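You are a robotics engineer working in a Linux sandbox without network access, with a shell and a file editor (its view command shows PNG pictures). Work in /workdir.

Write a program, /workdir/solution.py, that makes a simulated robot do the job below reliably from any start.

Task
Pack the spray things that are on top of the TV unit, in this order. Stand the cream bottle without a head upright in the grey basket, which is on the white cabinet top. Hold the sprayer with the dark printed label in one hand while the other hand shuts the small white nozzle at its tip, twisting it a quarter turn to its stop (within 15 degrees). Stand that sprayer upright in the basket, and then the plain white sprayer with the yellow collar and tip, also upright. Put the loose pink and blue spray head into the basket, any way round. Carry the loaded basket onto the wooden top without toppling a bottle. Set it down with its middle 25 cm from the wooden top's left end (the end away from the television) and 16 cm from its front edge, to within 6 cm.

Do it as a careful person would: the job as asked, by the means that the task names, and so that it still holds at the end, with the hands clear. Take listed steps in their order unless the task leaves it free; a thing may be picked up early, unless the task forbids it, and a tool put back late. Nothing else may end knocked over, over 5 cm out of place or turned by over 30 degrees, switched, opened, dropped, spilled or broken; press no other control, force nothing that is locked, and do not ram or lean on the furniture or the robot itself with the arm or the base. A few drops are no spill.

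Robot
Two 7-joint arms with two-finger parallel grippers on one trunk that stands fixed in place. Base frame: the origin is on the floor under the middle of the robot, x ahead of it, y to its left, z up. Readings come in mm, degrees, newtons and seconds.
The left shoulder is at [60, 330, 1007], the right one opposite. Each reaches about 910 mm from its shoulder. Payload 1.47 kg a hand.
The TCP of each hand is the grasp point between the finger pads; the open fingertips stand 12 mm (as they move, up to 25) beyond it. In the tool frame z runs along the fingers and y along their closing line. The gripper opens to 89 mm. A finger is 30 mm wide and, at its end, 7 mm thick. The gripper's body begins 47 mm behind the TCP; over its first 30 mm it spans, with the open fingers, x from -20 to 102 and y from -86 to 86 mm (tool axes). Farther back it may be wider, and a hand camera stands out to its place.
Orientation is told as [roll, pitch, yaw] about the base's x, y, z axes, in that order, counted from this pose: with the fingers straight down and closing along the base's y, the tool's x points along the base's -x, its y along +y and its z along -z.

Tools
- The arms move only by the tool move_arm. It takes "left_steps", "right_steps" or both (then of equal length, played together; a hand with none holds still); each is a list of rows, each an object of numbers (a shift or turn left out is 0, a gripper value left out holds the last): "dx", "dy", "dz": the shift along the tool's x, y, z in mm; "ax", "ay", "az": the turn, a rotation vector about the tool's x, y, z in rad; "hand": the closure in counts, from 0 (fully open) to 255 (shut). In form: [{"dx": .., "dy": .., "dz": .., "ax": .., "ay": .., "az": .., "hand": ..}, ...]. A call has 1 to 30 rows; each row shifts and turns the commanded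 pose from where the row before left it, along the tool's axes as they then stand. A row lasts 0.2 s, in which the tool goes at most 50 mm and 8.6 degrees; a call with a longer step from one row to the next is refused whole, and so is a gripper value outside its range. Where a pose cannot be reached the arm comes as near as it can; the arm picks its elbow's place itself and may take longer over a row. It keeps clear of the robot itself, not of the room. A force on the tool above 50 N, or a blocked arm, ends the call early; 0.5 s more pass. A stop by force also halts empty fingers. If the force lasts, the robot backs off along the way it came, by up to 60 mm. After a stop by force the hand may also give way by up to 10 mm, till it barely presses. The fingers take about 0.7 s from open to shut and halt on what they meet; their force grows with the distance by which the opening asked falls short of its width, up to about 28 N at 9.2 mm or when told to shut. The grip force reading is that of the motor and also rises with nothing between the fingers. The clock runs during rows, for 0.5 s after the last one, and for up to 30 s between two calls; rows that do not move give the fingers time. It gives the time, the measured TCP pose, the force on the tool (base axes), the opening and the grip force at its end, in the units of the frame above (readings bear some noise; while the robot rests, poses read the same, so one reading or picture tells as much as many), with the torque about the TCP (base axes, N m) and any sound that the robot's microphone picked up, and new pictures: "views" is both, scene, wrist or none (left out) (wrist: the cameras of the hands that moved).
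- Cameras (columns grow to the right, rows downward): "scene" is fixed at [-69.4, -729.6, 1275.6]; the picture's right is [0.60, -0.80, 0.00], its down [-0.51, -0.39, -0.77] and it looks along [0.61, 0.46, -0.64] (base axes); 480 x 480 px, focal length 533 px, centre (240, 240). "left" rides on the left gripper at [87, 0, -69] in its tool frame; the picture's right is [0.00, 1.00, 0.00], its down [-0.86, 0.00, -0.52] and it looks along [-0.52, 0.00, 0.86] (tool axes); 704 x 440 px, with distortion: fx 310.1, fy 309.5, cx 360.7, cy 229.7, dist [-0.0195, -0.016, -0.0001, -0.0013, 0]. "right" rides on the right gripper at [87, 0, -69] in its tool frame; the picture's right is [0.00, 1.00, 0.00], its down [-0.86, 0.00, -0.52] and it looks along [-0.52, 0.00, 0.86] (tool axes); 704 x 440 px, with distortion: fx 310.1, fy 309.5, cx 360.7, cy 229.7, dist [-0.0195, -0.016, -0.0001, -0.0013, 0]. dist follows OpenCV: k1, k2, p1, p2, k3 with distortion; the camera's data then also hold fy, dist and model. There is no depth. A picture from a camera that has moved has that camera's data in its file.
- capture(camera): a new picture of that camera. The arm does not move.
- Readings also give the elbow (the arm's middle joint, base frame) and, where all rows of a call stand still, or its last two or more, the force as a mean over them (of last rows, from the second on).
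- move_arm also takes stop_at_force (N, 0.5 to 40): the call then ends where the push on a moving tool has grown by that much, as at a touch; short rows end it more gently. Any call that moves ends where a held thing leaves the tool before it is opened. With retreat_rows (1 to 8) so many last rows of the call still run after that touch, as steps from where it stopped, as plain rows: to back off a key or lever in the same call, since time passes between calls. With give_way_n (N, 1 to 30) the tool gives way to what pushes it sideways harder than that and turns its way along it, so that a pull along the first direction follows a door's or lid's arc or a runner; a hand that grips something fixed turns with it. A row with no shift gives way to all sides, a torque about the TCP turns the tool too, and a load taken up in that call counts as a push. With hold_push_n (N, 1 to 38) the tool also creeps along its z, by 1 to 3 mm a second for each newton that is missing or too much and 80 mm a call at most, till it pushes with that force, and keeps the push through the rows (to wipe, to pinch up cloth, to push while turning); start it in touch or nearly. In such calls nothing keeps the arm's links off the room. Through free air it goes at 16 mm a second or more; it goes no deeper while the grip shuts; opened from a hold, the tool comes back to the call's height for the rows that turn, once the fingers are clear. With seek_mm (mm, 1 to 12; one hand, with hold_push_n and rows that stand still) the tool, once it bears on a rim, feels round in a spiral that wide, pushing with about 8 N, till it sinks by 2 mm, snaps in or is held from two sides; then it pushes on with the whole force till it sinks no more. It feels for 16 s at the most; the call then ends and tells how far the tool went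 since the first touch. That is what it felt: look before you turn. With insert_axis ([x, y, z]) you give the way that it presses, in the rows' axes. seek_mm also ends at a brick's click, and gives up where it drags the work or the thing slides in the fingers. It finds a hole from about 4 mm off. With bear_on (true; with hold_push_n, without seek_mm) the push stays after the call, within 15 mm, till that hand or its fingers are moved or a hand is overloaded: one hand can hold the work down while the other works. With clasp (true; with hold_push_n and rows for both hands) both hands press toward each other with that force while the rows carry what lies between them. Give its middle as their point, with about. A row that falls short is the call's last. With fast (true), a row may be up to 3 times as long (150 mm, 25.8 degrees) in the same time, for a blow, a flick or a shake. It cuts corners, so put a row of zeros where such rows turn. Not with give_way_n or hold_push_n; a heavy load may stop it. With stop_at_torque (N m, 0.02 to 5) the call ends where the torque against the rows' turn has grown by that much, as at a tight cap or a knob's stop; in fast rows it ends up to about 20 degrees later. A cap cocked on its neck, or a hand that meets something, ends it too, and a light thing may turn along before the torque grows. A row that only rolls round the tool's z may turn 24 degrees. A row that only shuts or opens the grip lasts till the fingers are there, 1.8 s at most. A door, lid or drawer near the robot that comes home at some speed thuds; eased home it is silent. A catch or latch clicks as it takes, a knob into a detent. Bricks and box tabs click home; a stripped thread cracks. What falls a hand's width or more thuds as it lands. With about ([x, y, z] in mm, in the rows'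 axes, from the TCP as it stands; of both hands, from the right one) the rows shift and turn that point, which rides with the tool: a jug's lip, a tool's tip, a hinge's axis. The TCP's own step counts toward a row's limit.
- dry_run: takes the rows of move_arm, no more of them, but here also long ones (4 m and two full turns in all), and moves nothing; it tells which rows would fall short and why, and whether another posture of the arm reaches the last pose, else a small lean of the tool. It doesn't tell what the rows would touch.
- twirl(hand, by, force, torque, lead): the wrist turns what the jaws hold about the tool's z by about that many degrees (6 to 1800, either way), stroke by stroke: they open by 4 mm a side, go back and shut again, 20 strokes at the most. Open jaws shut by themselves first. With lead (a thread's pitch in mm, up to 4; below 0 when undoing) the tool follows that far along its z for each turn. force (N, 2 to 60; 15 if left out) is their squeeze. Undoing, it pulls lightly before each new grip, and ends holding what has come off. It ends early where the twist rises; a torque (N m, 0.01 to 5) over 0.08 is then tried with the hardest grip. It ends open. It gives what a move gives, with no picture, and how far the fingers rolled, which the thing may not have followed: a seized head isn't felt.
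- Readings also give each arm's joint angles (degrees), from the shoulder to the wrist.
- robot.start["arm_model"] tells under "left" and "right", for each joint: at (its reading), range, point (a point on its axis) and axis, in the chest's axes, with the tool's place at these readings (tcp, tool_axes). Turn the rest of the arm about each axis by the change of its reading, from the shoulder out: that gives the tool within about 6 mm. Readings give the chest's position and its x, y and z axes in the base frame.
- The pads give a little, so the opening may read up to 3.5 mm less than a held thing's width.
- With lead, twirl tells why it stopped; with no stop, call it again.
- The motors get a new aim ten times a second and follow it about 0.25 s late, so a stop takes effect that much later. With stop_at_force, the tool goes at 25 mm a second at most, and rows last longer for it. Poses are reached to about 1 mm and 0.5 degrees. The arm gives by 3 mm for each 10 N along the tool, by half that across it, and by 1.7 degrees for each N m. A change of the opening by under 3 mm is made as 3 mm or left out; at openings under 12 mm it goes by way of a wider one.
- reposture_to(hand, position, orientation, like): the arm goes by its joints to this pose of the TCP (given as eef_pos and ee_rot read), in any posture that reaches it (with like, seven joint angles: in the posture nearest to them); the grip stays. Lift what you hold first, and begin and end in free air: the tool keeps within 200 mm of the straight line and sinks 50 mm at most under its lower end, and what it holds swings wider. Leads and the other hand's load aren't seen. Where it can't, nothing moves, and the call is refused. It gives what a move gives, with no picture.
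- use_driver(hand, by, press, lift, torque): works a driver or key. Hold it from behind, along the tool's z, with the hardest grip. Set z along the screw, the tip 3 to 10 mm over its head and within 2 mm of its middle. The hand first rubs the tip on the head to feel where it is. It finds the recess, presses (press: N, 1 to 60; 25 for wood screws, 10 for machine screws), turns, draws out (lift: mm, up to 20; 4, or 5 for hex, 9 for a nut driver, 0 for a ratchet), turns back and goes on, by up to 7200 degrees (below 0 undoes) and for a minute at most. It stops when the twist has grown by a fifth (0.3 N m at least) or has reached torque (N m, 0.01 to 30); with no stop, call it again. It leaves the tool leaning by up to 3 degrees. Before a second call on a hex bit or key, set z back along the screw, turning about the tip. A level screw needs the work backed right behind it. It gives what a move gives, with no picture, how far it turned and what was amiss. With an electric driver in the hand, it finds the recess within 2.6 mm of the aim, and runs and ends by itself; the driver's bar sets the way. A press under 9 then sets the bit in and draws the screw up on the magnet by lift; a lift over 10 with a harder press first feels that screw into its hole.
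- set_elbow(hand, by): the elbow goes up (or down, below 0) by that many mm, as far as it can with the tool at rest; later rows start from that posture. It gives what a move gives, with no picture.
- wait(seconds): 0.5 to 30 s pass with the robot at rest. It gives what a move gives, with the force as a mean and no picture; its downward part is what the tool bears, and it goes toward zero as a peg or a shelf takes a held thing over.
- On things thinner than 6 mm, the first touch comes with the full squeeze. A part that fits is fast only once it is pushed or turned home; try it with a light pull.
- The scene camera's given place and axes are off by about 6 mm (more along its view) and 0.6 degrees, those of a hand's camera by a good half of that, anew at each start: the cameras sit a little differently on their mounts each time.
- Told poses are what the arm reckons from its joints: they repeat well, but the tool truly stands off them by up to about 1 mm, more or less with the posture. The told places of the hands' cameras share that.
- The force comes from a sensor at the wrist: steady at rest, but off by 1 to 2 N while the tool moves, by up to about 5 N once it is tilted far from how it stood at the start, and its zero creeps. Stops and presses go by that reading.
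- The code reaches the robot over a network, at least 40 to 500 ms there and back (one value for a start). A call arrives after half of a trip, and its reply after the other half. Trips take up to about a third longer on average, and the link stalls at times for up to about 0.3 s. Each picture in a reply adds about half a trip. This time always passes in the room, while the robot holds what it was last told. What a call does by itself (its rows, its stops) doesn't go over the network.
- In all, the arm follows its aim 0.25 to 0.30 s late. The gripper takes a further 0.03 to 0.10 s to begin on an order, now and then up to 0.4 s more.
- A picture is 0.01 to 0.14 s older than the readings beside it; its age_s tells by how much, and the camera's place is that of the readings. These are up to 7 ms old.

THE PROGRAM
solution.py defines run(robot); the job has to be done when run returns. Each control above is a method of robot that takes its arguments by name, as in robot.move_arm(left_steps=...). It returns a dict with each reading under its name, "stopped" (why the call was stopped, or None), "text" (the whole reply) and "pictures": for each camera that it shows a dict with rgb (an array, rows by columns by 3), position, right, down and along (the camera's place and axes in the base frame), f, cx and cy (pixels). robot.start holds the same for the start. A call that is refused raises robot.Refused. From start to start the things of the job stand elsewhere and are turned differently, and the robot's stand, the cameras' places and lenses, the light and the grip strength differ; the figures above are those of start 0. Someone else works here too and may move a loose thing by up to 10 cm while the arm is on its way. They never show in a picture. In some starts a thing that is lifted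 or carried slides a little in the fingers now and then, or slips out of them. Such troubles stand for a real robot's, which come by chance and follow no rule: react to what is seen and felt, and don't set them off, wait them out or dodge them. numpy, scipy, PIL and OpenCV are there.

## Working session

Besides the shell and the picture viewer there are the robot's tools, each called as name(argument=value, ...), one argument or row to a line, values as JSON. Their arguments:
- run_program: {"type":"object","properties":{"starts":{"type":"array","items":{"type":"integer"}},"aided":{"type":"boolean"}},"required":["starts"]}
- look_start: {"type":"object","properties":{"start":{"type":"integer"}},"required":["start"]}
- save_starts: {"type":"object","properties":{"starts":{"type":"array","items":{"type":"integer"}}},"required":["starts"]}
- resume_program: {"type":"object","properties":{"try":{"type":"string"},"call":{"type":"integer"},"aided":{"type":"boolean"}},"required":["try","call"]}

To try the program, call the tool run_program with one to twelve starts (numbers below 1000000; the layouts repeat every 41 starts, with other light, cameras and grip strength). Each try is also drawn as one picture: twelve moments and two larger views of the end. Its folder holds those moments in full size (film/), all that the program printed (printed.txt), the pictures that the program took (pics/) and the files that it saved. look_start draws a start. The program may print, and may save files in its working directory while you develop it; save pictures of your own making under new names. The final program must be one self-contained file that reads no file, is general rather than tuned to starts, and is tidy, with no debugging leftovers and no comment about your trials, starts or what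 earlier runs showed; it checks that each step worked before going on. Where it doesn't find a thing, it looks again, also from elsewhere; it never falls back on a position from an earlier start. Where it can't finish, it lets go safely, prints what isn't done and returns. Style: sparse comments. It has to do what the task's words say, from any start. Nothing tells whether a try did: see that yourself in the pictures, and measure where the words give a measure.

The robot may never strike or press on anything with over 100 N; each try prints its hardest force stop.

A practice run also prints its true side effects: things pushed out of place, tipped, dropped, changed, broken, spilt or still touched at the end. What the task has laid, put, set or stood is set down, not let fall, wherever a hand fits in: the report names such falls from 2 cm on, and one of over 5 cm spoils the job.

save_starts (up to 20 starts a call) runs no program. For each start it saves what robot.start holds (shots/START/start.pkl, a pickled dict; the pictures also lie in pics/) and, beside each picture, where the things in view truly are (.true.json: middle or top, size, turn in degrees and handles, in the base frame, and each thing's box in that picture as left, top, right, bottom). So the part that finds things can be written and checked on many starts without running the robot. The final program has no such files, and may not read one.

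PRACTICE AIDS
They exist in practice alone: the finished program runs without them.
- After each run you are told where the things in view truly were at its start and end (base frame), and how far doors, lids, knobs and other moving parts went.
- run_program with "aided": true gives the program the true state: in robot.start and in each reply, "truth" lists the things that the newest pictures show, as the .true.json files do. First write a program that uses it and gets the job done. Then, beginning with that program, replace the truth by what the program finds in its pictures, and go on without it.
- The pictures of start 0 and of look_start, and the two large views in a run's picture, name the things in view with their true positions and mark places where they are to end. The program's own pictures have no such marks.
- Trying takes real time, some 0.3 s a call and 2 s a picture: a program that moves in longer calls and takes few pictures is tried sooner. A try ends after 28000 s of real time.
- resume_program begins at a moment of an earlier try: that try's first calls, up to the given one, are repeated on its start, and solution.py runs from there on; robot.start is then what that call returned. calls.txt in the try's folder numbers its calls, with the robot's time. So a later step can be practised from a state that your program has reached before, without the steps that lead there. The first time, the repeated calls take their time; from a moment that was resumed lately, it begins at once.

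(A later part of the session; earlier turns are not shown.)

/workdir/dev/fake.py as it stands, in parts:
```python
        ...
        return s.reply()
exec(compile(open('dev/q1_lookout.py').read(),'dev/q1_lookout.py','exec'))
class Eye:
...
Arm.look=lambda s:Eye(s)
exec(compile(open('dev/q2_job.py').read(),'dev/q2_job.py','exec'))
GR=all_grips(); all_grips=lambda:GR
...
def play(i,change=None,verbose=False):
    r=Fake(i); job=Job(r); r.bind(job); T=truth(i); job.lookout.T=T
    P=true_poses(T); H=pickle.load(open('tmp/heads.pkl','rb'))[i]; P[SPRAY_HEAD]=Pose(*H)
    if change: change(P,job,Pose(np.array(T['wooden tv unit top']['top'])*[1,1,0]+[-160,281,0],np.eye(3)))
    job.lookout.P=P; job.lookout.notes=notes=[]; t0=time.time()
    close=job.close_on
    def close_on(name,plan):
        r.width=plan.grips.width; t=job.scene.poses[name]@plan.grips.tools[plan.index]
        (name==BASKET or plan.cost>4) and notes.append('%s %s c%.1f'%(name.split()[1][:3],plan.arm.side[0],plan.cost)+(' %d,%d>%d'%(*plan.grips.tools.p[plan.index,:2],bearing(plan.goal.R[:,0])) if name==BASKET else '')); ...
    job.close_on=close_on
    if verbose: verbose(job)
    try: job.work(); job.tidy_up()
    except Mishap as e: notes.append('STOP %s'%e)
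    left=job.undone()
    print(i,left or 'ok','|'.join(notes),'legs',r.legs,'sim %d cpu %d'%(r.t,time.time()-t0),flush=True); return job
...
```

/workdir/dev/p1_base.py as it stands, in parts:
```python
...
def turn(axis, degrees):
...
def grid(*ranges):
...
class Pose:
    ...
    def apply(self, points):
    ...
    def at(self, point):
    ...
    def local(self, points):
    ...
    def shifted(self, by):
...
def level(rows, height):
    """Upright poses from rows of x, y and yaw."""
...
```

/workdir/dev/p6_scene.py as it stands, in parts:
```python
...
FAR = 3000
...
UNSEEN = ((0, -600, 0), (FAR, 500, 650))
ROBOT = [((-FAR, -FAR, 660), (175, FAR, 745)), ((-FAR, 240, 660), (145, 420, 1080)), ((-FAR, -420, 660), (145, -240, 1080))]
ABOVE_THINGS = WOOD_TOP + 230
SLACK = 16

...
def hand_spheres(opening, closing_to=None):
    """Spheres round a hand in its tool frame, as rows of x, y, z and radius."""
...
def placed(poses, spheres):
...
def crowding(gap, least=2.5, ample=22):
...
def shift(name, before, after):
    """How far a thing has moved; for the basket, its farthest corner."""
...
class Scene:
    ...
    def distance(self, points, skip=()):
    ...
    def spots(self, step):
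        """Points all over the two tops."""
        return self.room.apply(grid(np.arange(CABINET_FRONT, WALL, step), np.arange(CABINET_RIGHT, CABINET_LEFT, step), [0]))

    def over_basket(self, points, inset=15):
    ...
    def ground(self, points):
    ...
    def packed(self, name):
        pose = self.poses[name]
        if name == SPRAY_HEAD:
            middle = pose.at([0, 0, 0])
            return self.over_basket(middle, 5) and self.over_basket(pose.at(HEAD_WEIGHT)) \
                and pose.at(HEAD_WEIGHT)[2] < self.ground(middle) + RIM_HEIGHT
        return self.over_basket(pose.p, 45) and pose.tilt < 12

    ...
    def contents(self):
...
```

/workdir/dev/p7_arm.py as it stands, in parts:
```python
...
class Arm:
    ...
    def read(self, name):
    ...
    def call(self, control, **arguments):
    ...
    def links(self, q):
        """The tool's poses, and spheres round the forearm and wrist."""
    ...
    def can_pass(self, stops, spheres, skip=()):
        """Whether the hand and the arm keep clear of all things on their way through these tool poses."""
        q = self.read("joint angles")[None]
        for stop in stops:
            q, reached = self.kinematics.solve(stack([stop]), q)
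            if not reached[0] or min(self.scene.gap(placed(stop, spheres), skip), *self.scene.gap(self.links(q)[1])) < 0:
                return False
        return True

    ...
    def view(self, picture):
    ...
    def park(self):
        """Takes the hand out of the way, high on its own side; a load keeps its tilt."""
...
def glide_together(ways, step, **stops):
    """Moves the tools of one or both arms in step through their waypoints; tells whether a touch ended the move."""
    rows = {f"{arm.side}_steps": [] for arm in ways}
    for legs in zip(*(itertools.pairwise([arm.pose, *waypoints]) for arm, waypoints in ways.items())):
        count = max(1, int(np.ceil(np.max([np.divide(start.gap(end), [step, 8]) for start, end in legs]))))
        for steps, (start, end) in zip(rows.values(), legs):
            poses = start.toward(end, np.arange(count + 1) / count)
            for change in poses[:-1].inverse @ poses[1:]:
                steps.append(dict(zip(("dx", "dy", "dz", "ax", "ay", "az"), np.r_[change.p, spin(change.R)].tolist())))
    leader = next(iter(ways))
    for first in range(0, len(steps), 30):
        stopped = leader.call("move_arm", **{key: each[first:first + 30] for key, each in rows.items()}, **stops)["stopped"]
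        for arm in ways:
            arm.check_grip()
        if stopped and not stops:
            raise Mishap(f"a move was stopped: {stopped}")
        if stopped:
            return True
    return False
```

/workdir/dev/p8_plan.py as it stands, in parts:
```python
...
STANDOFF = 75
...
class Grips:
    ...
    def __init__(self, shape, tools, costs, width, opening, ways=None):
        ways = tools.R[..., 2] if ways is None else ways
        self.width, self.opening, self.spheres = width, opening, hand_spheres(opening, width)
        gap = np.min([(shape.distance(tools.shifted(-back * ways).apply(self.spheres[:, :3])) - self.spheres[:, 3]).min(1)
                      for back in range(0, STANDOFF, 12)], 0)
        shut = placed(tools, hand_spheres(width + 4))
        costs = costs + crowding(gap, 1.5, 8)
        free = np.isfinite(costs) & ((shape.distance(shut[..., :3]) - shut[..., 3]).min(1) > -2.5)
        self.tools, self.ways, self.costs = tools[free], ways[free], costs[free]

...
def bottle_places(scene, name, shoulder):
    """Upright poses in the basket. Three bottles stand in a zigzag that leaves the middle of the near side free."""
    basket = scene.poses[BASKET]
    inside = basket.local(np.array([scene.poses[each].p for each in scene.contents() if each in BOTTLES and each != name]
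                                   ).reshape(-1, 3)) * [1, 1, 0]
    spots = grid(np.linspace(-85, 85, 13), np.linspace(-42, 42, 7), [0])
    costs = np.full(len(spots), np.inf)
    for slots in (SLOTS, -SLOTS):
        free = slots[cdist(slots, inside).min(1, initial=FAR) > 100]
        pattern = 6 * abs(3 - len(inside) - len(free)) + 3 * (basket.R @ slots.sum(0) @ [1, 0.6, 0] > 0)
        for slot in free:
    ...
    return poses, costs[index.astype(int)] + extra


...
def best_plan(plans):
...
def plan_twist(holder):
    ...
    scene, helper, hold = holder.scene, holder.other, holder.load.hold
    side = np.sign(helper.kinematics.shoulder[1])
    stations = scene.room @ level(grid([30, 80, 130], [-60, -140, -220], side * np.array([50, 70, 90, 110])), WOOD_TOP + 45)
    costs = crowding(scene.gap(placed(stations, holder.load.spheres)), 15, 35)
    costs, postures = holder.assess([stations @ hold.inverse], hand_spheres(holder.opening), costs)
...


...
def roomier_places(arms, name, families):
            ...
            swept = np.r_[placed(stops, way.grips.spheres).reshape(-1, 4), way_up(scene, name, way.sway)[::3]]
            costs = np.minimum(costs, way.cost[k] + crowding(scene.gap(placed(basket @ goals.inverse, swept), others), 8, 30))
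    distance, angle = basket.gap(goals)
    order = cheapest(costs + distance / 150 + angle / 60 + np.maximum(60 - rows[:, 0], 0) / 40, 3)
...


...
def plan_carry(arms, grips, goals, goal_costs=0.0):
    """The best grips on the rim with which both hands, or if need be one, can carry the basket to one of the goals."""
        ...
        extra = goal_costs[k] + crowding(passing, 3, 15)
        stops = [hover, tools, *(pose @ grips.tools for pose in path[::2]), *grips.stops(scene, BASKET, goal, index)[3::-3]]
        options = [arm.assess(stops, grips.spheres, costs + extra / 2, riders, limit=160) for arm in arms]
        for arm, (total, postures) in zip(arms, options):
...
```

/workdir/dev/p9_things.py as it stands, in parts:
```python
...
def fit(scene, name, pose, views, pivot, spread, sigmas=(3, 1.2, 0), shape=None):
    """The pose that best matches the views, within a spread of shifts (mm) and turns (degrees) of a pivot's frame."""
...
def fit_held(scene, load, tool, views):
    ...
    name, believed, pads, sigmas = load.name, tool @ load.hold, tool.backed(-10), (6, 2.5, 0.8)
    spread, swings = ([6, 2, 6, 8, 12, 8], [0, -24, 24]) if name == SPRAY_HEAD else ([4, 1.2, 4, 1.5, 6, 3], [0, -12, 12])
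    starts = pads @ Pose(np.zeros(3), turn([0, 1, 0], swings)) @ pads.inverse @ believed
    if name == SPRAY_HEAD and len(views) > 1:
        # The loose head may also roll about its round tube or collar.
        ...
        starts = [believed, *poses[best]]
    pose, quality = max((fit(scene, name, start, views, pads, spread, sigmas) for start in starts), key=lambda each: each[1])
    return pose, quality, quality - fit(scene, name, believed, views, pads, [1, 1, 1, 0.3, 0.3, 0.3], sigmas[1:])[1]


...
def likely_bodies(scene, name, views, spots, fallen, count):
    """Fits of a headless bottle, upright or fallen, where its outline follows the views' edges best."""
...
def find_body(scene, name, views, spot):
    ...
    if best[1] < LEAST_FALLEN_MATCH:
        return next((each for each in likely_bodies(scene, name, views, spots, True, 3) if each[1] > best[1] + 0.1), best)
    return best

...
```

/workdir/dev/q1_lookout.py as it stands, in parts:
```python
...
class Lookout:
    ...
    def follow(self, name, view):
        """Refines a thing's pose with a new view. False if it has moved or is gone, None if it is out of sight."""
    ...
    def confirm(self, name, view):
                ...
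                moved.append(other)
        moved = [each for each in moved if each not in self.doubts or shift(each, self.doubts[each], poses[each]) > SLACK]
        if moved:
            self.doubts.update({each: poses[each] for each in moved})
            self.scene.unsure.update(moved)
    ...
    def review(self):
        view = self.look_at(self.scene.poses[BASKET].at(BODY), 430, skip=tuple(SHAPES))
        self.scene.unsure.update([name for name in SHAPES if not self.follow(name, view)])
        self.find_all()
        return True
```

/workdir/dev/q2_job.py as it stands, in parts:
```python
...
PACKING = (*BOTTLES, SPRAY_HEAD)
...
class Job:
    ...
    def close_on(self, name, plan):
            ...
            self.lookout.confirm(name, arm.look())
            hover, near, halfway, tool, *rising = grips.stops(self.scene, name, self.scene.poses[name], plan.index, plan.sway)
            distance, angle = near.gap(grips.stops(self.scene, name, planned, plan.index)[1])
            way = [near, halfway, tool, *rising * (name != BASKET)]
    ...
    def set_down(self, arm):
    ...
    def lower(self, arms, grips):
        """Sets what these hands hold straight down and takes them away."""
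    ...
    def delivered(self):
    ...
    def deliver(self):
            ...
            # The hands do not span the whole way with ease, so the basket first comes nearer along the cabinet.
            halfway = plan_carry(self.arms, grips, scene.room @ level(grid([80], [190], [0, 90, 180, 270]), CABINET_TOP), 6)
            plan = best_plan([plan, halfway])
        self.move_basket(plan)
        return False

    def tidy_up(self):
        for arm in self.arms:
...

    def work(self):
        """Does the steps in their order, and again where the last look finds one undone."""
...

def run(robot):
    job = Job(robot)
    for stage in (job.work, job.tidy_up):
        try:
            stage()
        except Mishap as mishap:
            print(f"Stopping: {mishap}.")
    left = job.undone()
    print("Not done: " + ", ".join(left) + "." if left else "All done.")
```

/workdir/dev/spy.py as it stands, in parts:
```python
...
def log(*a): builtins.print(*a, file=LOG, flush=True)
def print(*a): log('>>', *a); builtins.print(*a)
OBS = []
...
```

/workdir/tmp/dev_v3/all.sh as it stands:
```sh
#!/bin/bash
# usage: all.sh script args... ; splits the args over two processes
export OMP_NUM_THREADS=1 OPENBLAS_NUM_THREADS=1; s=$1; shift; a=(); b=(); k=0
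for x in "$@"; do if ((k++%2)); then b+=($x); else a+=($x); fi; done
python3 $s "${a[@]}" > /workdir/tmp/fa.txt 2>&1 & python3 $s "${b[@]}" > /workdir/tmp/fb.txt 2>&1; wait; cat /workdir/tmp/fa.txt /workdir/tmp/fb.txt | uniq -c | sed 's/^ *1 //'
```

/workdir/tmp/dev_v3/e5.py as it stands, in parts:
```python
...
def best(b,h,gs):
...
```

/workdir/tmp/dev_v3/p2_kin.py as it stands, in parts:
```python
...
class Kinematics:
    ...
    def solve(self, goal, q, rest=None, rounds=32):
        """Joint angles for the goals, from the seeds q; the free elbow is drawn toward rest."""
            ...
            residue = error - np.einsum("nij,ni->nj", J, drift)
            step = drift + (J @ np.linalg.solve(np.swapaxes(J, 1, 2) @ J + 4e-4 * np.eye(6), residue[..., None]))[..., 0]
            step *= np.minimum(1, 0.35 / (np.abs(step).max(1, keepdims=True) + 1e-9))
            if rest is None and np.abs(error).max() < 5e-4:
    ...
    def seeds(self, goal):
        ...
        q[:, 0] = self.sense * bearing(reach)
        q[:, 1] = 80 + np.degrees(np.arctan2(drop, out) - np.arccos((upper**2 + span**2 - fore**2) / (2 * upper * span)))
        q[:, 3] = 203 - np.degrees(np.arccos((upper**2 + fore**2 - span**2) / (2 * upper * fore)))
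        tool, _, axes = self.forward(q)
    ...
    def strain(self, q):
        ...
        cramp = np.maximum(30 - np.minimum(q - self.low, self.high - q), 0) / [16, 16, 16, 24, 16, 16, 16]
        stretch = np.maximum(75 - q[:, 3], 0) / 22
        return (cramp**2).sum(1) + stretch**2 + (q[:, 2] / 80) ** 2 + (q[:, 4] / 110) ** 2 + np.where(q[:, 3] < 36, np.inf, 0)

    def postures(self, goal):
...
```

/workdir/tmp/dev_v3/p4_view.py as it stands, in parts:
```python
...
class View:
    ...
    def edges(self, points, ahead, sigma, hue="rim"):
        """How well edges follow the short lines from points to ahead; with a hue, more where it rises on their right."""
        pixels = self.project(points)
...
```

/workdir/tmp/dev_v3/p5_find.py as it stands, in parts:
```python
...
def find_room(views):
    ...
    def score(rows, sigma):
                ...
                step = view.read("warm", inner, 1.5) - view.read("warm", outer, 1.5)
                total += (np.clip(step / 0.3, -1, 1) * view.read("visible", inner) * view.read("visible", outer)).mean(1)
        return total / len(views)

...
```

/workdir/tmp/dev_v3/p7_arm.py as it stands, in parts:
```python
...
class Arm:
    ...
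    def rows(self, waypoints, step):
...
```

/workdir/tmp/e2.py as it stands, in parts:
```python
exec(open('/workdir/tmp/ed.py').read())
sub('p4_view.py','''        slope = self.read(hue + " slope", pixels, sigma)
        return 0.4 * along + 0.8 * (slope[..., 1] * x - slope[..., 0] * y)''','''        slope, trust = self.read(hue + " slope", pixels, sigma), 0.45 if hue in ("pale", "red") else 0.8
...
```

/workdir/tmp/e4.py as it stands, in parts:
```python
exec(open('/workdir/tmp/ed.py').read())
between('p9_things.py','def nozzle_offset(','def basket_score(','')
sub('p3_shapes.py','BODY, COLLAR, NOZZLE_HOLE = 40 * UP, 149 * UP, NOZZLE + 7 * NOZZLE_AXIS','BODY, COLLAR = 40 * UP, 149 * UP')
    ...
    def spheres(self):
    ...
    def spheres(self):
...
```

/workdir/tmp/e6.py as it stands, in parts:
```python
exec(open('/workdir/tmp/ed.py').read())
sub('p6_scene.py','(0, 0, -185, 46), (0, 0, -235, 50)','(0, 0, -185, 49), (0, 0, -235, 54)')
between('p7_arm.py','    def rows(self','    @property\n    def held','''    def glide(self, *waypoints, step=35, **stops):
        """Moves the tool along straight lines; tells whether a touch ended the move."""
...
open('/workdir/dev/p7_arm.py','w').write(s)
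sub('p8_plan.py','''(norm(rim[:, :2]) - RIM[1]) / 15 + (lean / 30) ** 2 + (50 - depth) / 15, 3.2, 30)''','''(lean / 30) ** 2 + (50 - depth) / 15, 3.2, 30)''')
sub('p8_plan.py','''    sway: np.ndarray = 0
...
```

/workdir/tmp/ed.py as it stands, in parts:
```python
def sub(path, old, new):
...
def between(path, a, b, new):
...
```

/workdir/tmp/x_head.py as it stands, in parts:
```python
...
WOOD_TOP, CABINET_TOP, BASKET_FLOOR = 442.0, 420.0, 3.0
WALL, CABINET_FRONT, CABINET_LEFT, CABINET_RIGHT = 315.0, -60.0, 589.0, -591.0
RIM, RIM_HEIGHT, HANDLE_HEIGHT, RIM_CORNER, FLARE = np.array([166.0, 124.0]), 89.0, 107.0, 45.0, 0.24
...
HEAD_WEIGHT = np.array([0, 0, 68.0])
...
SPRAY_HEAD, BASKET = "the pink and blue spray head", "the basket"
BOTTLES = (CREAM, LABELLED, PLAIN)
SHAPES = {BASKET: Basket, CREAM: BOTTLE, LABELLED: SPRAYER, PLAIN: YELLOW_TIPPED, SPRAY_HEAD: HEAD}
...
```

```bash
cd /workdir && cp -r dev tmp/dev_v4 && python3 - <<'EOF'
exec(open('tmp/ed.py').read())
sub('p2_kin.py', '''            step = drift + (J @ np.linalg.solve(np.swapaxes(J, 1, 2) @ J + 4e-4 * np.eye(6), residue[..., None]))[..., 0]
''', '''            damped = np.swapaxes(J, 1, 2) @ J + 4e-4 * np.eye(6)
            step = drift + (J @ np.linalg.solve(damped, residue[..., None]))[..., 0]
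''')
sub('p2_kin.py', '''        q[:, 1] = 80 + np.degrees(np.arctan2(drop, out) - np.arccos((upper**2 + span**2 - fore**2) / (2 * upper * span)))
''', '''        raised = np.arccos((upper**2 + span**2 - fore**2) / (2 * upper * span))
        q[:, 1] = 80 + np.degrees(np.arctan2(drop, out) - raised)
''')
sub('p2_kin.py', '''        stretch = np.maximum(75 - q[:, 3], 0) / 22
        return (cramp**2).sum(1) + stretch**2 + (q[:, 2] / 80) ** 2 + (q[:, 4] / 110) ** 2 + np.where(q[:, 3] < 36, np.inf, 0)
''', '''        stretch = np.where(q[:, 3] < 36, np.inf, np.maximum(75 - q[:, 3], 0) / 22)
        return (cramp**2).sum(1) + stretch**2 + (q[:, 2] / 80) ** 2 + (q[:, 4] / 110) ** 2
''')
sub('p4_view.py', 'How well edges follow the short lines from points to ahead; with a hue, more where it rises on their right.', 'How well edges follow the lines from points to ahead; with a hue, more where it rises on their right.')
sub('p5_find.py', '''                total += (np.clip(step / 0.3, -1, 1) * view.read("visible", inner) * view.read("visible", outer)).mean(1)
''', '''                seen = view.read("visible", inner) * view.read("visible", outer)
                total += (np.clip(step / 0.3, -1, 1) * seen).mean(1)
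''')
sub('p6_scene.py', '''(175, FAR, 745)), ((-FAR, 240, 660), (145, 420, 1080)), ((-FAR, -420, 660), (145, -240, 1080))]''', '''(175, FAR, 745)),
         ((-FAR, 240, 660), (145, 420, 1080)),
         ((-FAR, -420, 660), (145, -240, 1080))]''')
sub('p6_scene.py', '''        return self.room.apply(grid(np.arange(CABINET_FRONT, WALL, step), np.arange(CABINET_RIGHT, CABINET_LEFT, step), [0]))
''', '''        depths, widths = np.arange(CABINET_FRONT, WALL, step), np.arange(CABINET_RIGHT, CABINET_LEFT, step)
        return self.room.apply(grid(depths, widths, [0]))
''')
sub('p6_scene.py', '''        pose = self.poses[name]
        if name == SPRAY_HEAD:
            middle = pose.at([0, 0, 0])
            return self.over_basket(middle, 5) and self.over_basket(pose.at(HEAD_WEIGHT)) \\
                and pose.at(HEAD_WEIGHT)[2] < self.ground(middle) + RIM_HEIGHT
''', '''        if name in self.unsure:
            return False
        pose = self.poses[name]
        if name == SPRAY_HEAD:
            return self.over_basket(pose.p, 5) and self.over_basket(pose.at(HEAD_WEIGHT)) \\
                and pose.at(HEAD_WEIGHT)[2] < self.ground(pose.p) + RIM_HEIGHT
''')
sub('p7_arm.py', '''            if not reached[0] or min(self.scene.gap(placed(stop, spheres), skip), *self.scene.gap(self.links(q)[1])) < 0:
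''', '''            gap = min(self.scene.gap(placed(stop, spheres), skip), *self.scene.gap(self.links(q)[1]))
            if not reached[0] or gap < 0:
''')
sub('p7_arm.py', '''        stopped = leader.call("move_arm", **{key: each[first:first + 30] for key, each in rows.items()}, **stops)["stopped"]
''', '''        batch = {key: each[first:first + 30] for key, each in rows.items()}
        stopped = leader.call("move_arm", **batch, **stops)["stopped"]
''')
sub('p8_plan.py', '''        gap = np.min([(shape.distance(tools.shifted(-back * ways).apply(self.spheres[:, :3])) - self.spheres[:, 3]).min(1)
                      for back in range(0, STANDOFF, 12)], 0)
        shut = placed(tools, hand_spheres(width + 4))
        costs = costs + crowding(gap, 1.5, 8)
        free = np.isfinite(costs) & ((shape.distance(shut[..., :3]) - shut[..., 3]).min(1) > -2.5)
''', '''
        def gap(poses, spheres):
            return (shape.distance(poses.apply(spheres[:, :3])) - spheres[:, 3]).min(1)

        way_in = [gap(tools.shifted(-back * ways), self.spheres) for back in range(0, STANDOFF, 12)]
        costs = costs + crowding(np.min(way_in, 0), 1.5, 8)
        free = np.isfinite(costs) & (gap(tools, hand_spheres(width + 4)) > -2.5)
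''')
sub('p8_plan.py', '''    inside = basket.local(np.array([scene.poses[each].p for each in scene.contents() if each in BOTTLES and each != name]
                                   ).reshape(-1, 3)) * [1, 1, 0]
''', '''    others = [scene.poses[each].p for each in scene.contents() if each in BOTTLES and each != name]
    inside = basket.local(np.reshape(others, (-1, 3))) * [1, 1, 0]
''')
sub('p8_plan.py', '''    side = np.sign(helper.kinematics.shoulder[1])
    stations = scene.room @ level(grid([30, 80, 130], [-60, -140, -220], side * np.array([50, 70, 90, 110])), WOOD_TOP + 45)
''', '''    yaws = np.sign(helper.kinematics.shoulder[1]) * np.array([50, 70, 90, 110])
    stations = scene.room @ level(grid([30, 80, 130], [-60, -140, -220], yaws), WOOD_TOP + 45)
''')
sub('p8_plan.py', '''            costs = np.minimum(costs, way.cost[k] + crowding(scene.gap(placed(basket @ goals.inverse, swept), others), 8, 30))
''', '''            gaps = scene.gap(placed(basket @ goals.inverse, swept), others)
            costs = np.minimum(costs, way.cost[k] + crowding(gaps, 8, 30))
''')
sub('p8_plan.py', '''        stops = [hover, tools, *(pose @ grips.tools for pose in path[::2]), *grips.stops(scene, BASKET, goal, index)[3::-3]]
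''', '''        above_goal, _, _, at_goal = grips.stops(scene, BASKET, goal, index)[:4]
        stops = [hover, tools, *(pose @ grips.tools for pose in path[::2]), at_goal, above_goal]
''')
sub('p9_things.py', '''    spread, swings = ([6, 2, 6, 8, 12, 8], [0, -24, 24]) if name == SPRAY_HEAD else ([4, 1.2, 4, 1.5, 6, 3], [0, -12, 12])
    starts = pads @ Pose(np.zeros(3), turn([0, 1, 0], swings)) @ pads.inverse @ believed
''', '''    spread = [6, 2, 6, 8, 12, 8] if name == SPRAY_HEAD else [4, 1.2, 4, 1.5, 6, 3]
    starts = pads @ Pose(np.zeros(3), turn([0, 1, 0], np.array([0, -2, 2]) * spread[4])) @ pads.inverse @ believed
''')
sub('p9_things.py', '''    pose, quality = max((fit(scene, name, start, views, pads, spread, sigmas) for start in starts), key=lambda each: each[1])
''', '''    fits = [fit(scene, name, start, views, pads, spread, sigmas) for start in starts]
    pose, quality = max(fits, key=lambda each: each[1])
''')
sub('p9_things.py', '''        return next((each for each in likely_bodies(scene, name, views, spots, True, 3) if each[1] > best[1] + 0.1), best)
''', '''        fallen = likely_bodies(scene, name, views, spots, True, 3)
        return next((each for each in fallen if each[1] > best[1] + 0.1), best)
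''')
sub('q1_lookout.py', '''        moved = [each for each in moved if each not in self.doubts or shift(each, self.doubts[each], poses[each]) > SLACK]
''', '''        moved = [each for each in moved
                 if each not in self.doubts or shift(each, self.doubts[each], poses[each]) > SLACK]
''')
sub('q1_lookout.py', '''        self.scene.unsure.update([name for name in SHAPES if not self.follow(name, view)])
''', '''        self.scene.unsure.update([name for name in SHAPES if name in self.scene.poses and not self.follow(name, view)])
''')
sub('q2_job.py', '''            hover, near, halfway, tool, *rising = grips.stops(self.scene, name, self.scene.poses[name], plan.index, plan.sway)
''', '''            seen = self.scene.poses[name]
            hover, near, halfway, tool, *rising = grips.stops(self.scene, name, seen, plan.index, plan.sway)
''')
sub('q2_job.py', '''            halfway = plan_carry(self.arms, grips, scene.room @ level(grid([80], [190], [0, 90, 180, 270]), CABINET_TOP), 6)
            plan = best_plan([plan, halfway])
''', '''            halfway = scene.room @ level(grid([80], [190], [0, 90, 180, 270]), CABINET_TOP)
            plan = best_plan([plan, plan_carry(self.arms, grips, halfway, 6)])
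''')
between('q2_job.py', '    def tidy_up(self):', '    def work(self):', '''    def clear(self, arm):
        """Sets down what a hand still holds and takes the hand out of the way."""
        try:
            if arm.load:
                self.set_down(arm)
        except Mishap:
            self.lower([arm], self.grip_used)
        arm.park()

    def undone(self):
        steps = {f"packing {name}": self.scene.packed(name) for name in PACKING}
        steps.update({"shutting the nozzle": self.nozzle_shut, "carrying the basket": self.delivered()})
        return [step for step, done in steps.items() if not done]

''')
between('q2_job.py', 'def run(robot):', None, '''def run(robot):
    job = Job(robot)
    for stage in (job.work, *(functools.partial(job.clear, arm) for arm in job.arms)):
        try:
            stage()
        except Exception as trouble:  # Whatever went wrong, the hands are still emptied and cleared.
            print(f"Stopping: {trouble}.")
    left = job.undone()
    print("Not done: " + ", ".join(left) + "." if left else "All done.")
''')
sub('fake.py', 'job.work(); job.tidy_up()', 'job.work(); [job.clear(a) for a in job.arms]')
EOF
grep -n "packed(" dev/*.py | grep -v "def packed"; dev/build.sh final -u
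```

```text
dev/p8_plan.py:148:    return names[np.argmax(misses + [FAR * (not scene.packed(name)) for name in names])]
dev/q2_job.py:53:            if self.needs_twist(name) or not self.scene.packed(name):
dev/q2_job.py:262:        if self.delivered() or not all(scene.packed(name) for name in PACKING):
dev/q2_job.py:283:        steps = {f"packing {name}": self.scene.packed(name) for name in PACKING}
no such attribute: set()
long lines: []
```

```bash
cd /workdir && python3 - <<'EOF'
exec(open('tmp/ed.py').read())
sub('p6_scene.py', '''        if name in self.unsure:
            return False
        pose = self.poses[name]
''', '''        if name in self.unsure or name not in self.poses:
            return False
        pose = self.poses[name]
''')
sub('spy.py', "def print(*a): log('>>', *a); builtins.print(*a)", "def print(*a): log('>>', *a); builtins.print(*a); a[0].startswith('Stopping') and log(traceback.format_exc())")
EOF
dev/all.sh dev/fake.py 0 5 13 28 | cut -c1-200; dev/build.sh spy
```

```text
Setback: the basket was in the way of the pink and blue spray head.
0 ok bas l c6.4 -37,117>-72|bas r c6.4 19,-120>-72|bas l c11.9 -52,117>0|bas r c11.9 34,-120>0|bas l c4.5 -61,117>0|bas r c4.5 37,-117>0 legs 36 sim 362 cpu 17
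Setback: the basket was in the way of the pink and blue spray head.
13 ok bas l c1.6 -68,117>-15|bas r c1.6 14,-117>-15|bas l c4.9 -61,117>0|bas r c4.9 14,-117>0 legs 31 sim 296 cpu 17
5 ok pin r c4.1|bas l c12.7 -61,-120>-105|bas r c12.7 159,0>-105 legs 28 sim 242 cpu 11
Setback: the basket was in the way of the pink and blue spray head.
28 ok bas l c1.0 68,-117>149|bas r c1.0 -22,117>149|bas l c9.3 159,0>105|bas r c9.3 -37,117>105 legs 33 sim 301 cpu 16
```

run_program(
  starts=[205,212,215,226,238,239],
  aided=true,
)

```text
start 205: the program ran to its end; ended at 460 s after 237 calls; force stops 0; side effects: none; picture: runs/028_start205/film.png
truly, at the start (base frame, mm): spray bottle middle [485.0, -193.0, 519.0], turned 3.0 degrees; grey basket top [522.0, 168.0, 423.0], turned 3.0 degrees; garden sprayer middle [550.0, -411.0, 519.0], turned -90.0 degrees; triggerless white spray head nozzle middle [550.0, -362.0, 645.0], turned to 90.0 degrees (shut 0.0, open 90.0); triggerless sprayer middle [550.0, -581.0, 519.0], turned -90.0 degrees; pink and blue spray head middle [669.0, 65.0, 442.0], turned -21.0 degrees; basket middle [522.0, 168.0, 473.0], turned 3.0 degrees; wooden tv unit top top [610.0, -340.0, 442.0], turned -90.0 degrees; wall lights switch middle [753.0, 52.0, 625.0], turned to 6.0 degrees (shut -6.0, open 6.0); tv light switch middle [753.0, 21.0, 625.0], turned to 6.0 degrees (shut -6.0, open 6.0); ceiling light switch middle [753.0, 83.0, 625.0], turned to 6.0 degrees (shut -6.0, open 6.0); triggerless white spray head middle [550.0, -407.0, 550.0], turned -90.0 degrees
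truly, at the end (base frame, mm): spray bottle middle [667.0, -343.0, 522.0], turned 46.0 degrees; garden sprayer middle [585.0, -258.0, 522.0], turned -119.0 degrees; triggerless white spray head nozzle middle [609.0, -216.0, 648.0], turned to 0.0 degrees (shut 0.0, open 90.0); triggerless sprayer middle [499.0, -353.0, 522.0], turned -3.0 degrees; pink and blue spray head middle [577.0, -354.0, 538.0], turned -73.0 degrees; basket middle [586.0, -306.0, 495.0], turned 1.0 degrees; wooden tv unit top top [610.0, -340.0, 442.0], turned -90.0 degrees; triggerless yellow-tipped spray head nozzle middle [450.0, -351.0, 648.0], turned to 90.0 degrees (shut 0.0, open 90.0); triggerless yellow-tipped spray head middle [495.0, -353.0, 553.0], turned -3.0 degrees; triggerless white spray head middle [587.0, -255.0, 553.0], turned -119.0 degrees; pink and blue spray head trigger middle [568.0, -325.0, 488.0], turned to -0.0 degrees (shut 0.0, open 20.0); pink and blue spray head nozzle middle [562.0, -304.0, 461.0], turned to 90.0 degrees (shut 0.0, open 90.0)
truly, parts that move: triggerless white spray head nozzle turns from 0 (shut) to 90 (open) degrees: 90 at the start, -0 to 90 on the way, 0 at the end; wall lights switch turns from -6 (shut) to 6 (open) degrees: 6 at the start, 6 to 6 on the way, 6 at the end; tv light switch turns from -6 (shut) to 6 (open) degrees: 6 at the start, 6 to 6 on the way, 6 at the end; ceiling light switch turns from -6 (shut) to 6 (open) degrees: 6 at the start, 6 to 6 on the way, 6 at the end; pink and blue spray head trigger turns from 0 (shut) to 20 (open) degrees: -0 at the start, -0 to -0 on the way, -0 at the end; pink and blue spray head nozzle turns from 0 (shut) to 90 (open) degrees: 90 at the start, 90 to 90 on the way, 90 at the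 end; triggerless yellow-tipped spray head nozzle turns from 0 (shut) to 90 (open) degrees: 90 at the start, 90 to 90 on the way, 90 at the end; right white drawer slides from 0 (shut) to 260 (open) mm: 0 at the start, 0 to 0 on the way, 0 at the end
Setback: the basket was in the way of the pink and blue spray head.
Setback: the basket is not where it was.
Setback: the basket is not where it was.
Setback: the basket is not where it was.
Setback: the basket is not where it was.
Setback: the basket is not where it was.
Setback: the basket is not where it was.
Setback: the basket is not where it was.
Setback: the basket is not where it was.
Setback: the basket is not where it was.
Setback: the basket is not where it was.
All done.

start 212: the program ran to its end; ended at 340 s after 188 calls; force stops 0; side effects: none; picture: runs/028_start212/film.png
truly, at the start (base frame, mm): spray bottle middle [453.0, -200.0, 519.0], turned -176.0 degrees; grey basket top [567.0, 54.0, 423.0], turned -95.0 degrees; garden sprayer middle [544.0, -370.0, 519.0], turned -90.0 degrees; triggerless white spray head nozzle middle [544.0, -322.0, 645.0], turned to 90.0 degrees (shut 0.0, open 90.0); triggerless sprayer middle [544.0, -540.0, 519.0], turned -90.0 degrees; pink and blue spray head middle [699.0, -195.0, 520.0], turned 45.0 degrees; basket middle [567.0, 54.0, 473.0], turned -95.0 degrees; wooden tv unit top top [560.0, -390.0, 442.0], turned -90.0 degrees; ceiling light switch middle [703.0, 32.0, 625.0], turned to 6.0 degrees (shut -6.0, open 6.0); wall lights switch middle [703.0, 1.0, 625.0], turned to 6.0 degrees (shut -6.0, open 6.0); tv light switch middle [703.0, -30.0, 625.0], turned to 6.0 degrees (shut -6.0, open 6.0); triggerless white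 spray head middle [544.0, -366.0, 550.0], turned -90.0 degrees; triggerless yellow-tipped spray head nozzle middle [544.0, -492.0, 645.0], turned to 90.0 degrees (shut 0.0, open 90.0); triggerless yellow-tipped spray head middle [544.0, -536.0, 550.0], turned -90.0 degrees; pink and blue spray head trigger middle [686.0, -156.0, 478.0], turned to -0.0 degrees (shut 0.0, open 20.0); pink and blue spray head nozzle middle [676.0, -137.0, 450.0], turned to 90.0 degrees (shut 0.0, open 90.0)
truly, at the end (base frame, mm): spray bottle middle [593.0, -345.0, 522.0], turned -126.0 degrees; grey basket top [550.0, -360.0, 445.0], turned -75.0 degrees; garden sprayer middle [486.0, -291.0, 522.0], turned -100.0 degrees; triggerless white spray head nozzle middle [495.0, -243.0, 648.0], turned to 0.0 degrees (shut 0.0, open 90.0); triggerless sprayer middle [530.0, -450.0, 522.0], turned 7.0 degrees; pink and blue spray head middle [589.0, -420.0, 538.0], turned 165.0 degrees; basket middle [550.0, -360.0, 495.0], turned -75.0 degrees; wooden tv unit top top [560.0, -390.0, 442.0], turned -90.0 degrees; triggerless yellow-tipped spray head nozzle middle [481.0, -456.0, 648.0], turned to 90.0 degrees (shut 0.0, open 90.0); triggerless yellow-tipped spray head middle [526.0, -450.0, 553.0], turned 7.0 degrees; triggerless white spray head middle [487.0, -287.0, 553.0], turned -100.0 degrees; pink and blue spray head trigger middle [618.0, -427.0, 488.0], turned to -0.0 degrees (shut 0.0, open 20.0)
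truly, parts that move: triggerless white spray head nozzle turns from 0 (shut) to 90 (open) degrees: 90 at the start, -0 to 90 on the way, 0 at the end; ceiling light switch turns from -6 (shut) to 6 (open) degrees: 6 at the start, 6 to 6 on the way, 6 at the end; wall lights switch turns from -6 (shut) to 6 (open) degrees: 6 at the start, 6 to 6 on the way, 6 at the end; tv light switch turns from -6 (shut) to 6 (open) degrees: 6 at the start, 6 to 6 on the way, 6 at the end; triggerless yellow-tipped spray head nozzle turns from 0 (shut) to 90 (open) degrees: 90 at the start, 90 to 90 on the way, 90 at the end; pink and blue spray head trigger turns from 0 (shut) to 20 (open) degrees: -0 at the start, -0 to -0 on the way, -0 at the end; pink and blue spray head nozzle turns from 0 (shut) to 90 (open) degrees: 90 at the start, 90 to 90 on the way, 90 at the end; left white drawer slides from 0 (shut) to 260 (open) mm: 0 at the start, 0 to 0 on the way, 0 at the end
All done.

start 215: the program ran to its end; ended at 297 s after 159 calls; force stops 0; side effects: none; picture: runs/028_start215/film.png
truly, at the start (base frame, mm): spray bottle middle [600.0, -134.0, 519.0], turned -90.0 degrees; grey basket top [543.0, 122.0, 423.0], turned 89.0 degrees; garden sprayer middle [600.0, -284.0, 519.0], turned -90.0 degrees; triggerless white spray head nozzle middle [600.0, -236.0, 645.0], turned to 90.0 degrees (shut 0.0, open 90.0); triggerless sprayer middle [600.0, -454.0, 519.0], turned -90.0 degrees; pink and blue spray head middle [730.0, 209.0, 451.0], turned -90.0 degrees; basket middle [543.0, 122.0, 473.0], turned 89.0 degrees; wooden tv unit top top [660.0, -340.0, 442.0], turned -90.0 degrees; ceiling light switch middle [803.0, 82.0, 625.0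], turned to 6.0 degrees (shut -6.0, open 6.0); wall lights switch middle [803.0, 51.0, 625.0], turned to 6.0 degrees (shut -6.0, open 6.0); tv light switch middle [803.0, 20.0, 625.0], turned to 6.0 degrees (shut -6.0, open 6.0); triggerless white spray head middle [600.0, -280.0, 550.0], turned -90.0 degrees; triggerless yellow-tipped spray head nozzle middle [600.0, -406.0, 645.0], turned to 90.0 degrees (shut 0.0, open 90.0); pink and blue spray head nozzle middle [729.0, 131.0, 502.0], turned to 90.0 degrees (shut 0.0, open 90.0); pink and blue spray head trigger middle [729.0, 159.0, 480.0], turned to -0.0 degrees (shut 0.0, open 20.0); triggerless yellow-tipped spray head middle [600.0, -450.0, 550.0], turned -90.0 degrees
truly, at the end (base frame, mm): spray bottle middle [687.0, -310.0, 522.0], turned -80.0 degrees; grey basket top [649.0, -305.0, 445.0], turned 76.0 degrees; garden sprayer middle [626.0, -209.0, 522.0], turned -131.0 degrees; triggerless white spray head nozzle middle [658.0, -173.0, 648.0], turned to 0.0 degrees (shut 0.0, open 90.0); triggerless sprayer middle [590.0, -378.0, 522.0], turned -26.0 degrees; pink and blue spray head middle [657.0, -256.0, 476.0], turned 29.0 degrees; basket middle [649.0, -305.0, 495.0], turned 76.0 degrees; wooden tv unit top top [660.0, -340.0, 442.0], turned -90.0 degrees; triggerless yellow-tipped spray head nozzle middle [547.0, -357.0, 648.0], turned to 90.0 degrees (shut 0.0, open 90.0); triggerless yellow-tipped spray head middle [587.0, -376.0, 553.0], turned -26.0 degrees; triggerless white spray head middle [628.0, -207.0, 553.0], turned -131.0 degrees
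truly, parts that move: triggerless white spray head nozzle turns from 0 (shut) to 90 (open) degrees: 90 at the start, -0 to 90 on the way, 0 at the end; ceiling light switch turns from -6 (shut) to 6 (open) degrees: 6 at the start, 6 to 6 on the way, 6 at the end; wall lights switch turns from -6 (shut) to 6 (open) degrees: 6 at the start, 6 to 6 on the way, 6 at the end; tv light switch turns from -6 (shut) to 6 (open) degrees: 6 at the start, 6 to 6 on the way, 6 at the end; triggerless yellow-tipped spray head nozzle turns from 0 (shut) to 90 (open) degrees: 90 at the start, 90 to 90 on the way, 90 at the end; pink and blue spray head nozzle turns from 0 (shut) to 90 (open) degrees: 90 at the start, 90 to 90 on the way, 90 at the end; pink and blue spray head trigger turns from 0 (shut) to 20 (open) degrees: -0 at the start, -0 to -0 on the way, -0 at the end; right white drawer slides from 0 (shut) to 260 (open) mm: 0 at the start, 0 to 0 on the way, 0 at the end
Setback: the basket is not where it was.
All done.

start 226: the program ran to its end; ended at 309 s after 171 calls; force stops 0; side effects: none; picture: runs/028_start226/film.png
truly, at the start (base frame, mm): spray bottle middle [523.0, -249.0, 519.0], turned 88.0 degrees; grey basket top [555.0, 112.0, 423.0], turned -179.0 degrees; garden sprayer middle [496.0, -370.0, 519.0], turned -90.0 degrees; triggerless white spray head nozzle middle [496.0, -321.0, 645.0], turned to 90.0 degrees (shut 0.0, open 90.0); triggerless sprayer middle [496.0, -540.0, 519.0], turned -90.0 degrees; pink and blue spray head middle [627.0, -46.0, 513.0], turned 89.0 degrees; basket middle [555.0, 112.0, 473.0], turned -179.0 degrees; wooden tv unit top top [610.0, -390.0, 442.0], turned -90.0 degrees;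 triggerless white spray head middle [496.0, -366.0, 550.0], turned -90.0 degrees; triggerless yellow-tipped spray head nozzle middle [496.0, -491.0, 645.0], turned to 90.0 degrees (shut 0.0, open 90.0); ceiling light switch middle [753.0, 32.0, 625.0], turned to 6.0 degrees (shut -6.0, open 6.0); wall lights switch middle [753.0, 1.0, 625.0], turned to 6.0 degrees (shut -6.0, open 6.0); tv light switch middle [753.0, -30.0, 625.0], turned to 6.0 degrees (shut -6.0, open 6.0); triggerless yellow-tipped spray head middle [496.0, -536.0, 550.0], turned -90.0 degrees
truly, at the end (base frame, mm): spray bottle middle [570.0, -438.0, 522.0], turned 91.0 degrees; grey basket top [607.0, -356.0, 445.0], turned 90.0 degrees; garden sprayer middle [648.0, -354.0, 522.0], turned 151.0 degrees; triggerless white spray head nozzle middle [691.0, -377.0, 648.0], turned to 0.0 degrees (shut 0.0, open 90.0); triggerless sprayer middle [562.0, -270.0, 522.0], turned -121.0 degrees; pink and blue spray head middle [666.0, -273.0, 538.0], turned -31.0 degrees; basket middle [607.0, -356.0, 495.0], turned 90.0 degrees; wooden tv unit top top [610.0, -390.0, 442.0], turned -90.0 degrees; triggerless yellow-tipped spray head middle [564.0, -267.0, 553.0], turned -121.0 degrees; triggerless yellow-tipped spray head nozzle middle [587.0, -228.0, 648.0], turned to 90.0 degrees (shut 0.0, open 90.0); triggerless white spray head middle [652.0, -356.0, 553.0], turned 151.0 degrees
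truly, parts that move: triggerless white spray head nozzle turns from 0 (shut) to 90 (open) degrees: 90 at the start, -0 to 90 on the way, 0 at the end; triggerless yellow-tipped spray head nozzle turns from 0 (shut) to 90 (open) degrees: 90 at the start, 90 to 90 on the way, 90 at the end; ceiling light switch turns from -6 (shut) to 6 (open) degrees: 6 at the start, 6 to 6 on the way, 6 at the end; wall lights switch turns from -6 (shut) to 6 (open) degrees: 6 at the start, 6 to 6 on the way, 6 at the end; tv light switch turns from -6 (shut) to 6 (open) degrees: 6 at the start, 6 to 6 on the way, 6 at the end; pink and blue spray head trigger turns from 0 (shut) to 20 (open) degrees: -0 at the start, -0 to -0 on the way, -0 at the end; pink and blue spray head nozzle turns from 0 (shut) to 90 (open) degrees: 90 at the start, 90 to 90 on the way, 90 at the end
All done.

start 238: the program ran to its end; ended at 417 s after 202 calls; force stops 0; side effects: none; picture: runs/028_start238/film.png
truly, at the start (base frame, mm): spray bottle middle [505.0, -257.0, 519.0], turned 5.0 degrees; grey basket top [433.0, 249.0, 423.0], turned 91.0 degrees; garden sprayer middle [535.0, -370.0, 519.0], turned -90.0 degrees; triggerless white spray head nozzle middle [535.0, -322.0, 645.0], turned to 90.0 degrees (shut 0.0, open 90.0); triggerless sprayer middle [535.0, -540.0, 519.0], turned -90.0 degrees; pink and blue spray head middle [659.0, 105.0, 451.0], turned -88.0 degrees; basket middle [433.0, 249.0, 473.0], turned 91.0 degrees; wooden tv unit top top [560.0, -390.0, 442.0], turned -90.0 degrees; ceiling light switch middle [703.0, 32.0, 625.0], turned to 6.0 degrees (shut -6.0, open 6.0); wall lights switch middle [703.0, 1.0, 625.0], turned to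 6.0 degrees (shut -6.0, open 6.0); tv light switch middle [703.0, -30.0, 625.0], turned to 6.0 degrees (shut -6.0, open 6.0); triggerless yellow-tipped spray head nozzle middle [535.0, -492.0, 645.0], turned to 90.0 degrees (shut 0.0, open 90.0); triggerless yellow-tipped spray head middle [535.0, -536.0, 550.0], turned -90.0 degrees; pink and blue spray head nozzle middle [662.0, 27.0, 502.0], turned to 90.0 degrees (shut 0.0, open 90.0)
truly, at the end (base frame, mm): spray bottle middle [521.0, -277.0, 522.0], turned 141.0 degrees; grey basket top [561.0, -360.0, 445.0], turned 90.0 degrees; garden sprayer middle [601.0, -363.0, 522.0], turned -124.0 degrees; triggerless white spray head nozzle middle [628.0, -323.0, 648.0], turned to 0.0 degrees (shut 0.0, open 90.0); triggerless sprayer middle [517.0, -445.0, 522.0], turned 0.0 degrees; pink and blue spray head middle [553.0, -401.0, 476.0], turned 141.0 degrees; basket middle [561.0, -360.0, 495.0], turned 90.0 degrees; wooden tv unit top top [560.0, -390.0, 442.0], turned -90.0 degrees; triggerless yellow-tipped spray head nozzle middle [468.0, -444.0, 648.0], turned to 90.0 degrees (shut 0.0, open 90.0); triggerless yellow-tipped spray head middle [513.0, -445.0, 553.0], turned 0.0 degrees; triggerless white spray head middle [604.0, -360.0, 553.0], turned -124.0 degrees; pink and blue spray head nozzle middle [492.0, -352.0, 527.0], turned to 89.9 degrees (shut 0.0, open 90.0); pink and blue spray head trigger middle [514.0, -369.0, 505.0], turned to -0.0 degrees (shut 0.0, open 20.0)
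truly, parts that move: triggerless white spray head nozzle turns from 0 (shut) to 90 (open) degrees: 90 at the start, -0 to 90 on the way, 0 at the end; ceiling light switch turns from -6 (shut) to 6 (open) degrees: 6 at the start, 6 to 6 on the way, 6 at the end; wall lights switch turns from -6 (shut) to 6 (open) degrees: 6 at the start, 6 to 6 on the way, 6 at the end; tv light switch turns from -6 (shut) to 6 (open) degrees: 6 at the start, 6 to 6 on the way, 6 at the end; triggerless yellow-tipped spray head nozzle turns from 0 (shut) to 90 (open) degrees: 90 at the start, 90 to 90 on the way, 90 at the end; pink and blue spray head nozzle turns from 0 (shut) to 90 (open) degrees: 90 at the start, 89.9 to 90 on the way, 89.9 at the end; pink and blue spray head trigger turns from 0 (shut) to 20 (open) degrees: -0 at the start, -0 to -0 on the way, -0 at the end; right white drawer slides from 0 (shut) to 260 (open) mm: 0 at the start, 0 to 0 on the way, 0 at the end
All done.

start 239: the program ran to its end; ended at 386 s after 211 calls; force stops 0; side effects: none; picture: runs/028_start239/film.png
truly, at the start (base frame, mm): spray bottle middle [593.0, -170.0, 519.0], turned -90.0 degrees; grey basket top [570.0, 110.0, 423.0], turned -90.0 degrees; garden sprayer middle [593.0, -320.0, 519.0], turned -90.0 degrees; triggerless white spray head nozzle middle [593.0, -271.0, 645.0], turned to 90.0 degrees (shut 0.0, open 90.0); triggerless sprayer middle [593.0, -490.0, 519.0], turned -90.0 degrees; pink and blue spray head middle [706.0, 150.0, 440.0], turned -174.0 degrees; basket middle [570.0, 110.0, 473.0], turned -90.0 degrees; wooden tv unit top top [610.0, -340.0, 442.0], turned -90.0 degrees; triggerless yellow-tipped spray head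 nozzle middle [593.0, -441.0, 645.0], turned to 90.0 degrees (shut 0.0, open 90.0); triggerless white spray head middle [593.0, -316.0, 550.0], turned -90.0 degrees; triggerless yellow-tipped spray head middle [593.0, -486.0, 550.0], turned -90.0 degrees; ceiling light switch middle [753.0, 83.0, 625.0], turned to 6.0 degrees (shut -6.0, open 6.0); wall lights switch middle [753.0, 52.0, 625.0], turned to 6.0 degrees (shut -6.0, open 6.0); tv light switch middle [753.0, 21.0, 625.0], turned to 6.0 degrees (shut -6.0, open 6.0)
truly, at the end (base frame, mm): spray bottle middle [636.0, -285.0, 522.0], turned -49.0 degrees; grey basket top [597.0, -298.0, 445.0], turned -75.0 degrees; garden sprayer middle [533.0, -228.0, 522.0], turned -104.0 degrees; triggerless white spray head nozzle middle [545.0, -181.0, 648.0], turned to 0.0 degrees (shut 0.0, open 90.0); triggerless sprayer middle [585.0, -388.0, 522.0], turned 0.0 degrees; pink and blue spray head middle [688.0, -374.0, 538.0], turned 2.0 degrees; basket middle [597.0, -298.0, 495.0], turned -75.0 degrees; wooden tv unit top top [610.0, -340.0, 442.0], turned -90.0 degrees; triggerless yellow-tipped spray head nozzle middle [536.0, -388.0, 648.0], turned to 90.0 degrees (shut 0.0, open 90.0); triggerless yellow-tipped spray head middle [581.0, -388.0, 553.0], turned 0.0 degrees; triggerless white spray head middle [534.0, -224.0, 553.0], turned -104.0 degrees
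truly, parts that move: triggerless white spray head nozzle turns from 0 (shut) to 90 (open) degrees: 90 at the start, -0 to 90 on the way, 0 at the end; triggerless yellow-tipped spray head nozzle turns from 0 (shut) to 90 (open) degrees: 90 at the start, 90 to 90 on the way, 90 at the end; ceiling light switch turns from -6 (shut) to 6 (open) degrees: 6 at the start, 6 to 6 on the way, 6 at the end; wall lights switch turns from -6 (shut) to 6 (open) degrees: 6 at the start, 6 to 6 on the way, 6 at the end; tv light switch turns from -6 (shut) to 6 (open) degrees: 6 at the start, 6 to 6 on the way, 6 at the end; pink and blue spray head trigger turns from 0 (shut) to 20 (open) degrees: -0 at the start, -0 to -0 on the way, -0 at the end; pink and blue spray head nozzle turns from 0 (shut) to 90 (open) degrees: 90 at the start, 90 to 90 on the way, 90 at the end; right white drawer slides from 0 (shut) to 260 (open) mm: 0 at the start, 0 to 0 on the way, 0 at the end
Setback: the basket was in the way of the pink and blue spray head.
Setback: the place for the pink and blue spray head has changed.
Setback: the basket may have moved.
Setback: the left arm was refused a move: it found no way there; nothing moved.
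Setback: the place for the pink and blue spray head has changed.
All done.
```

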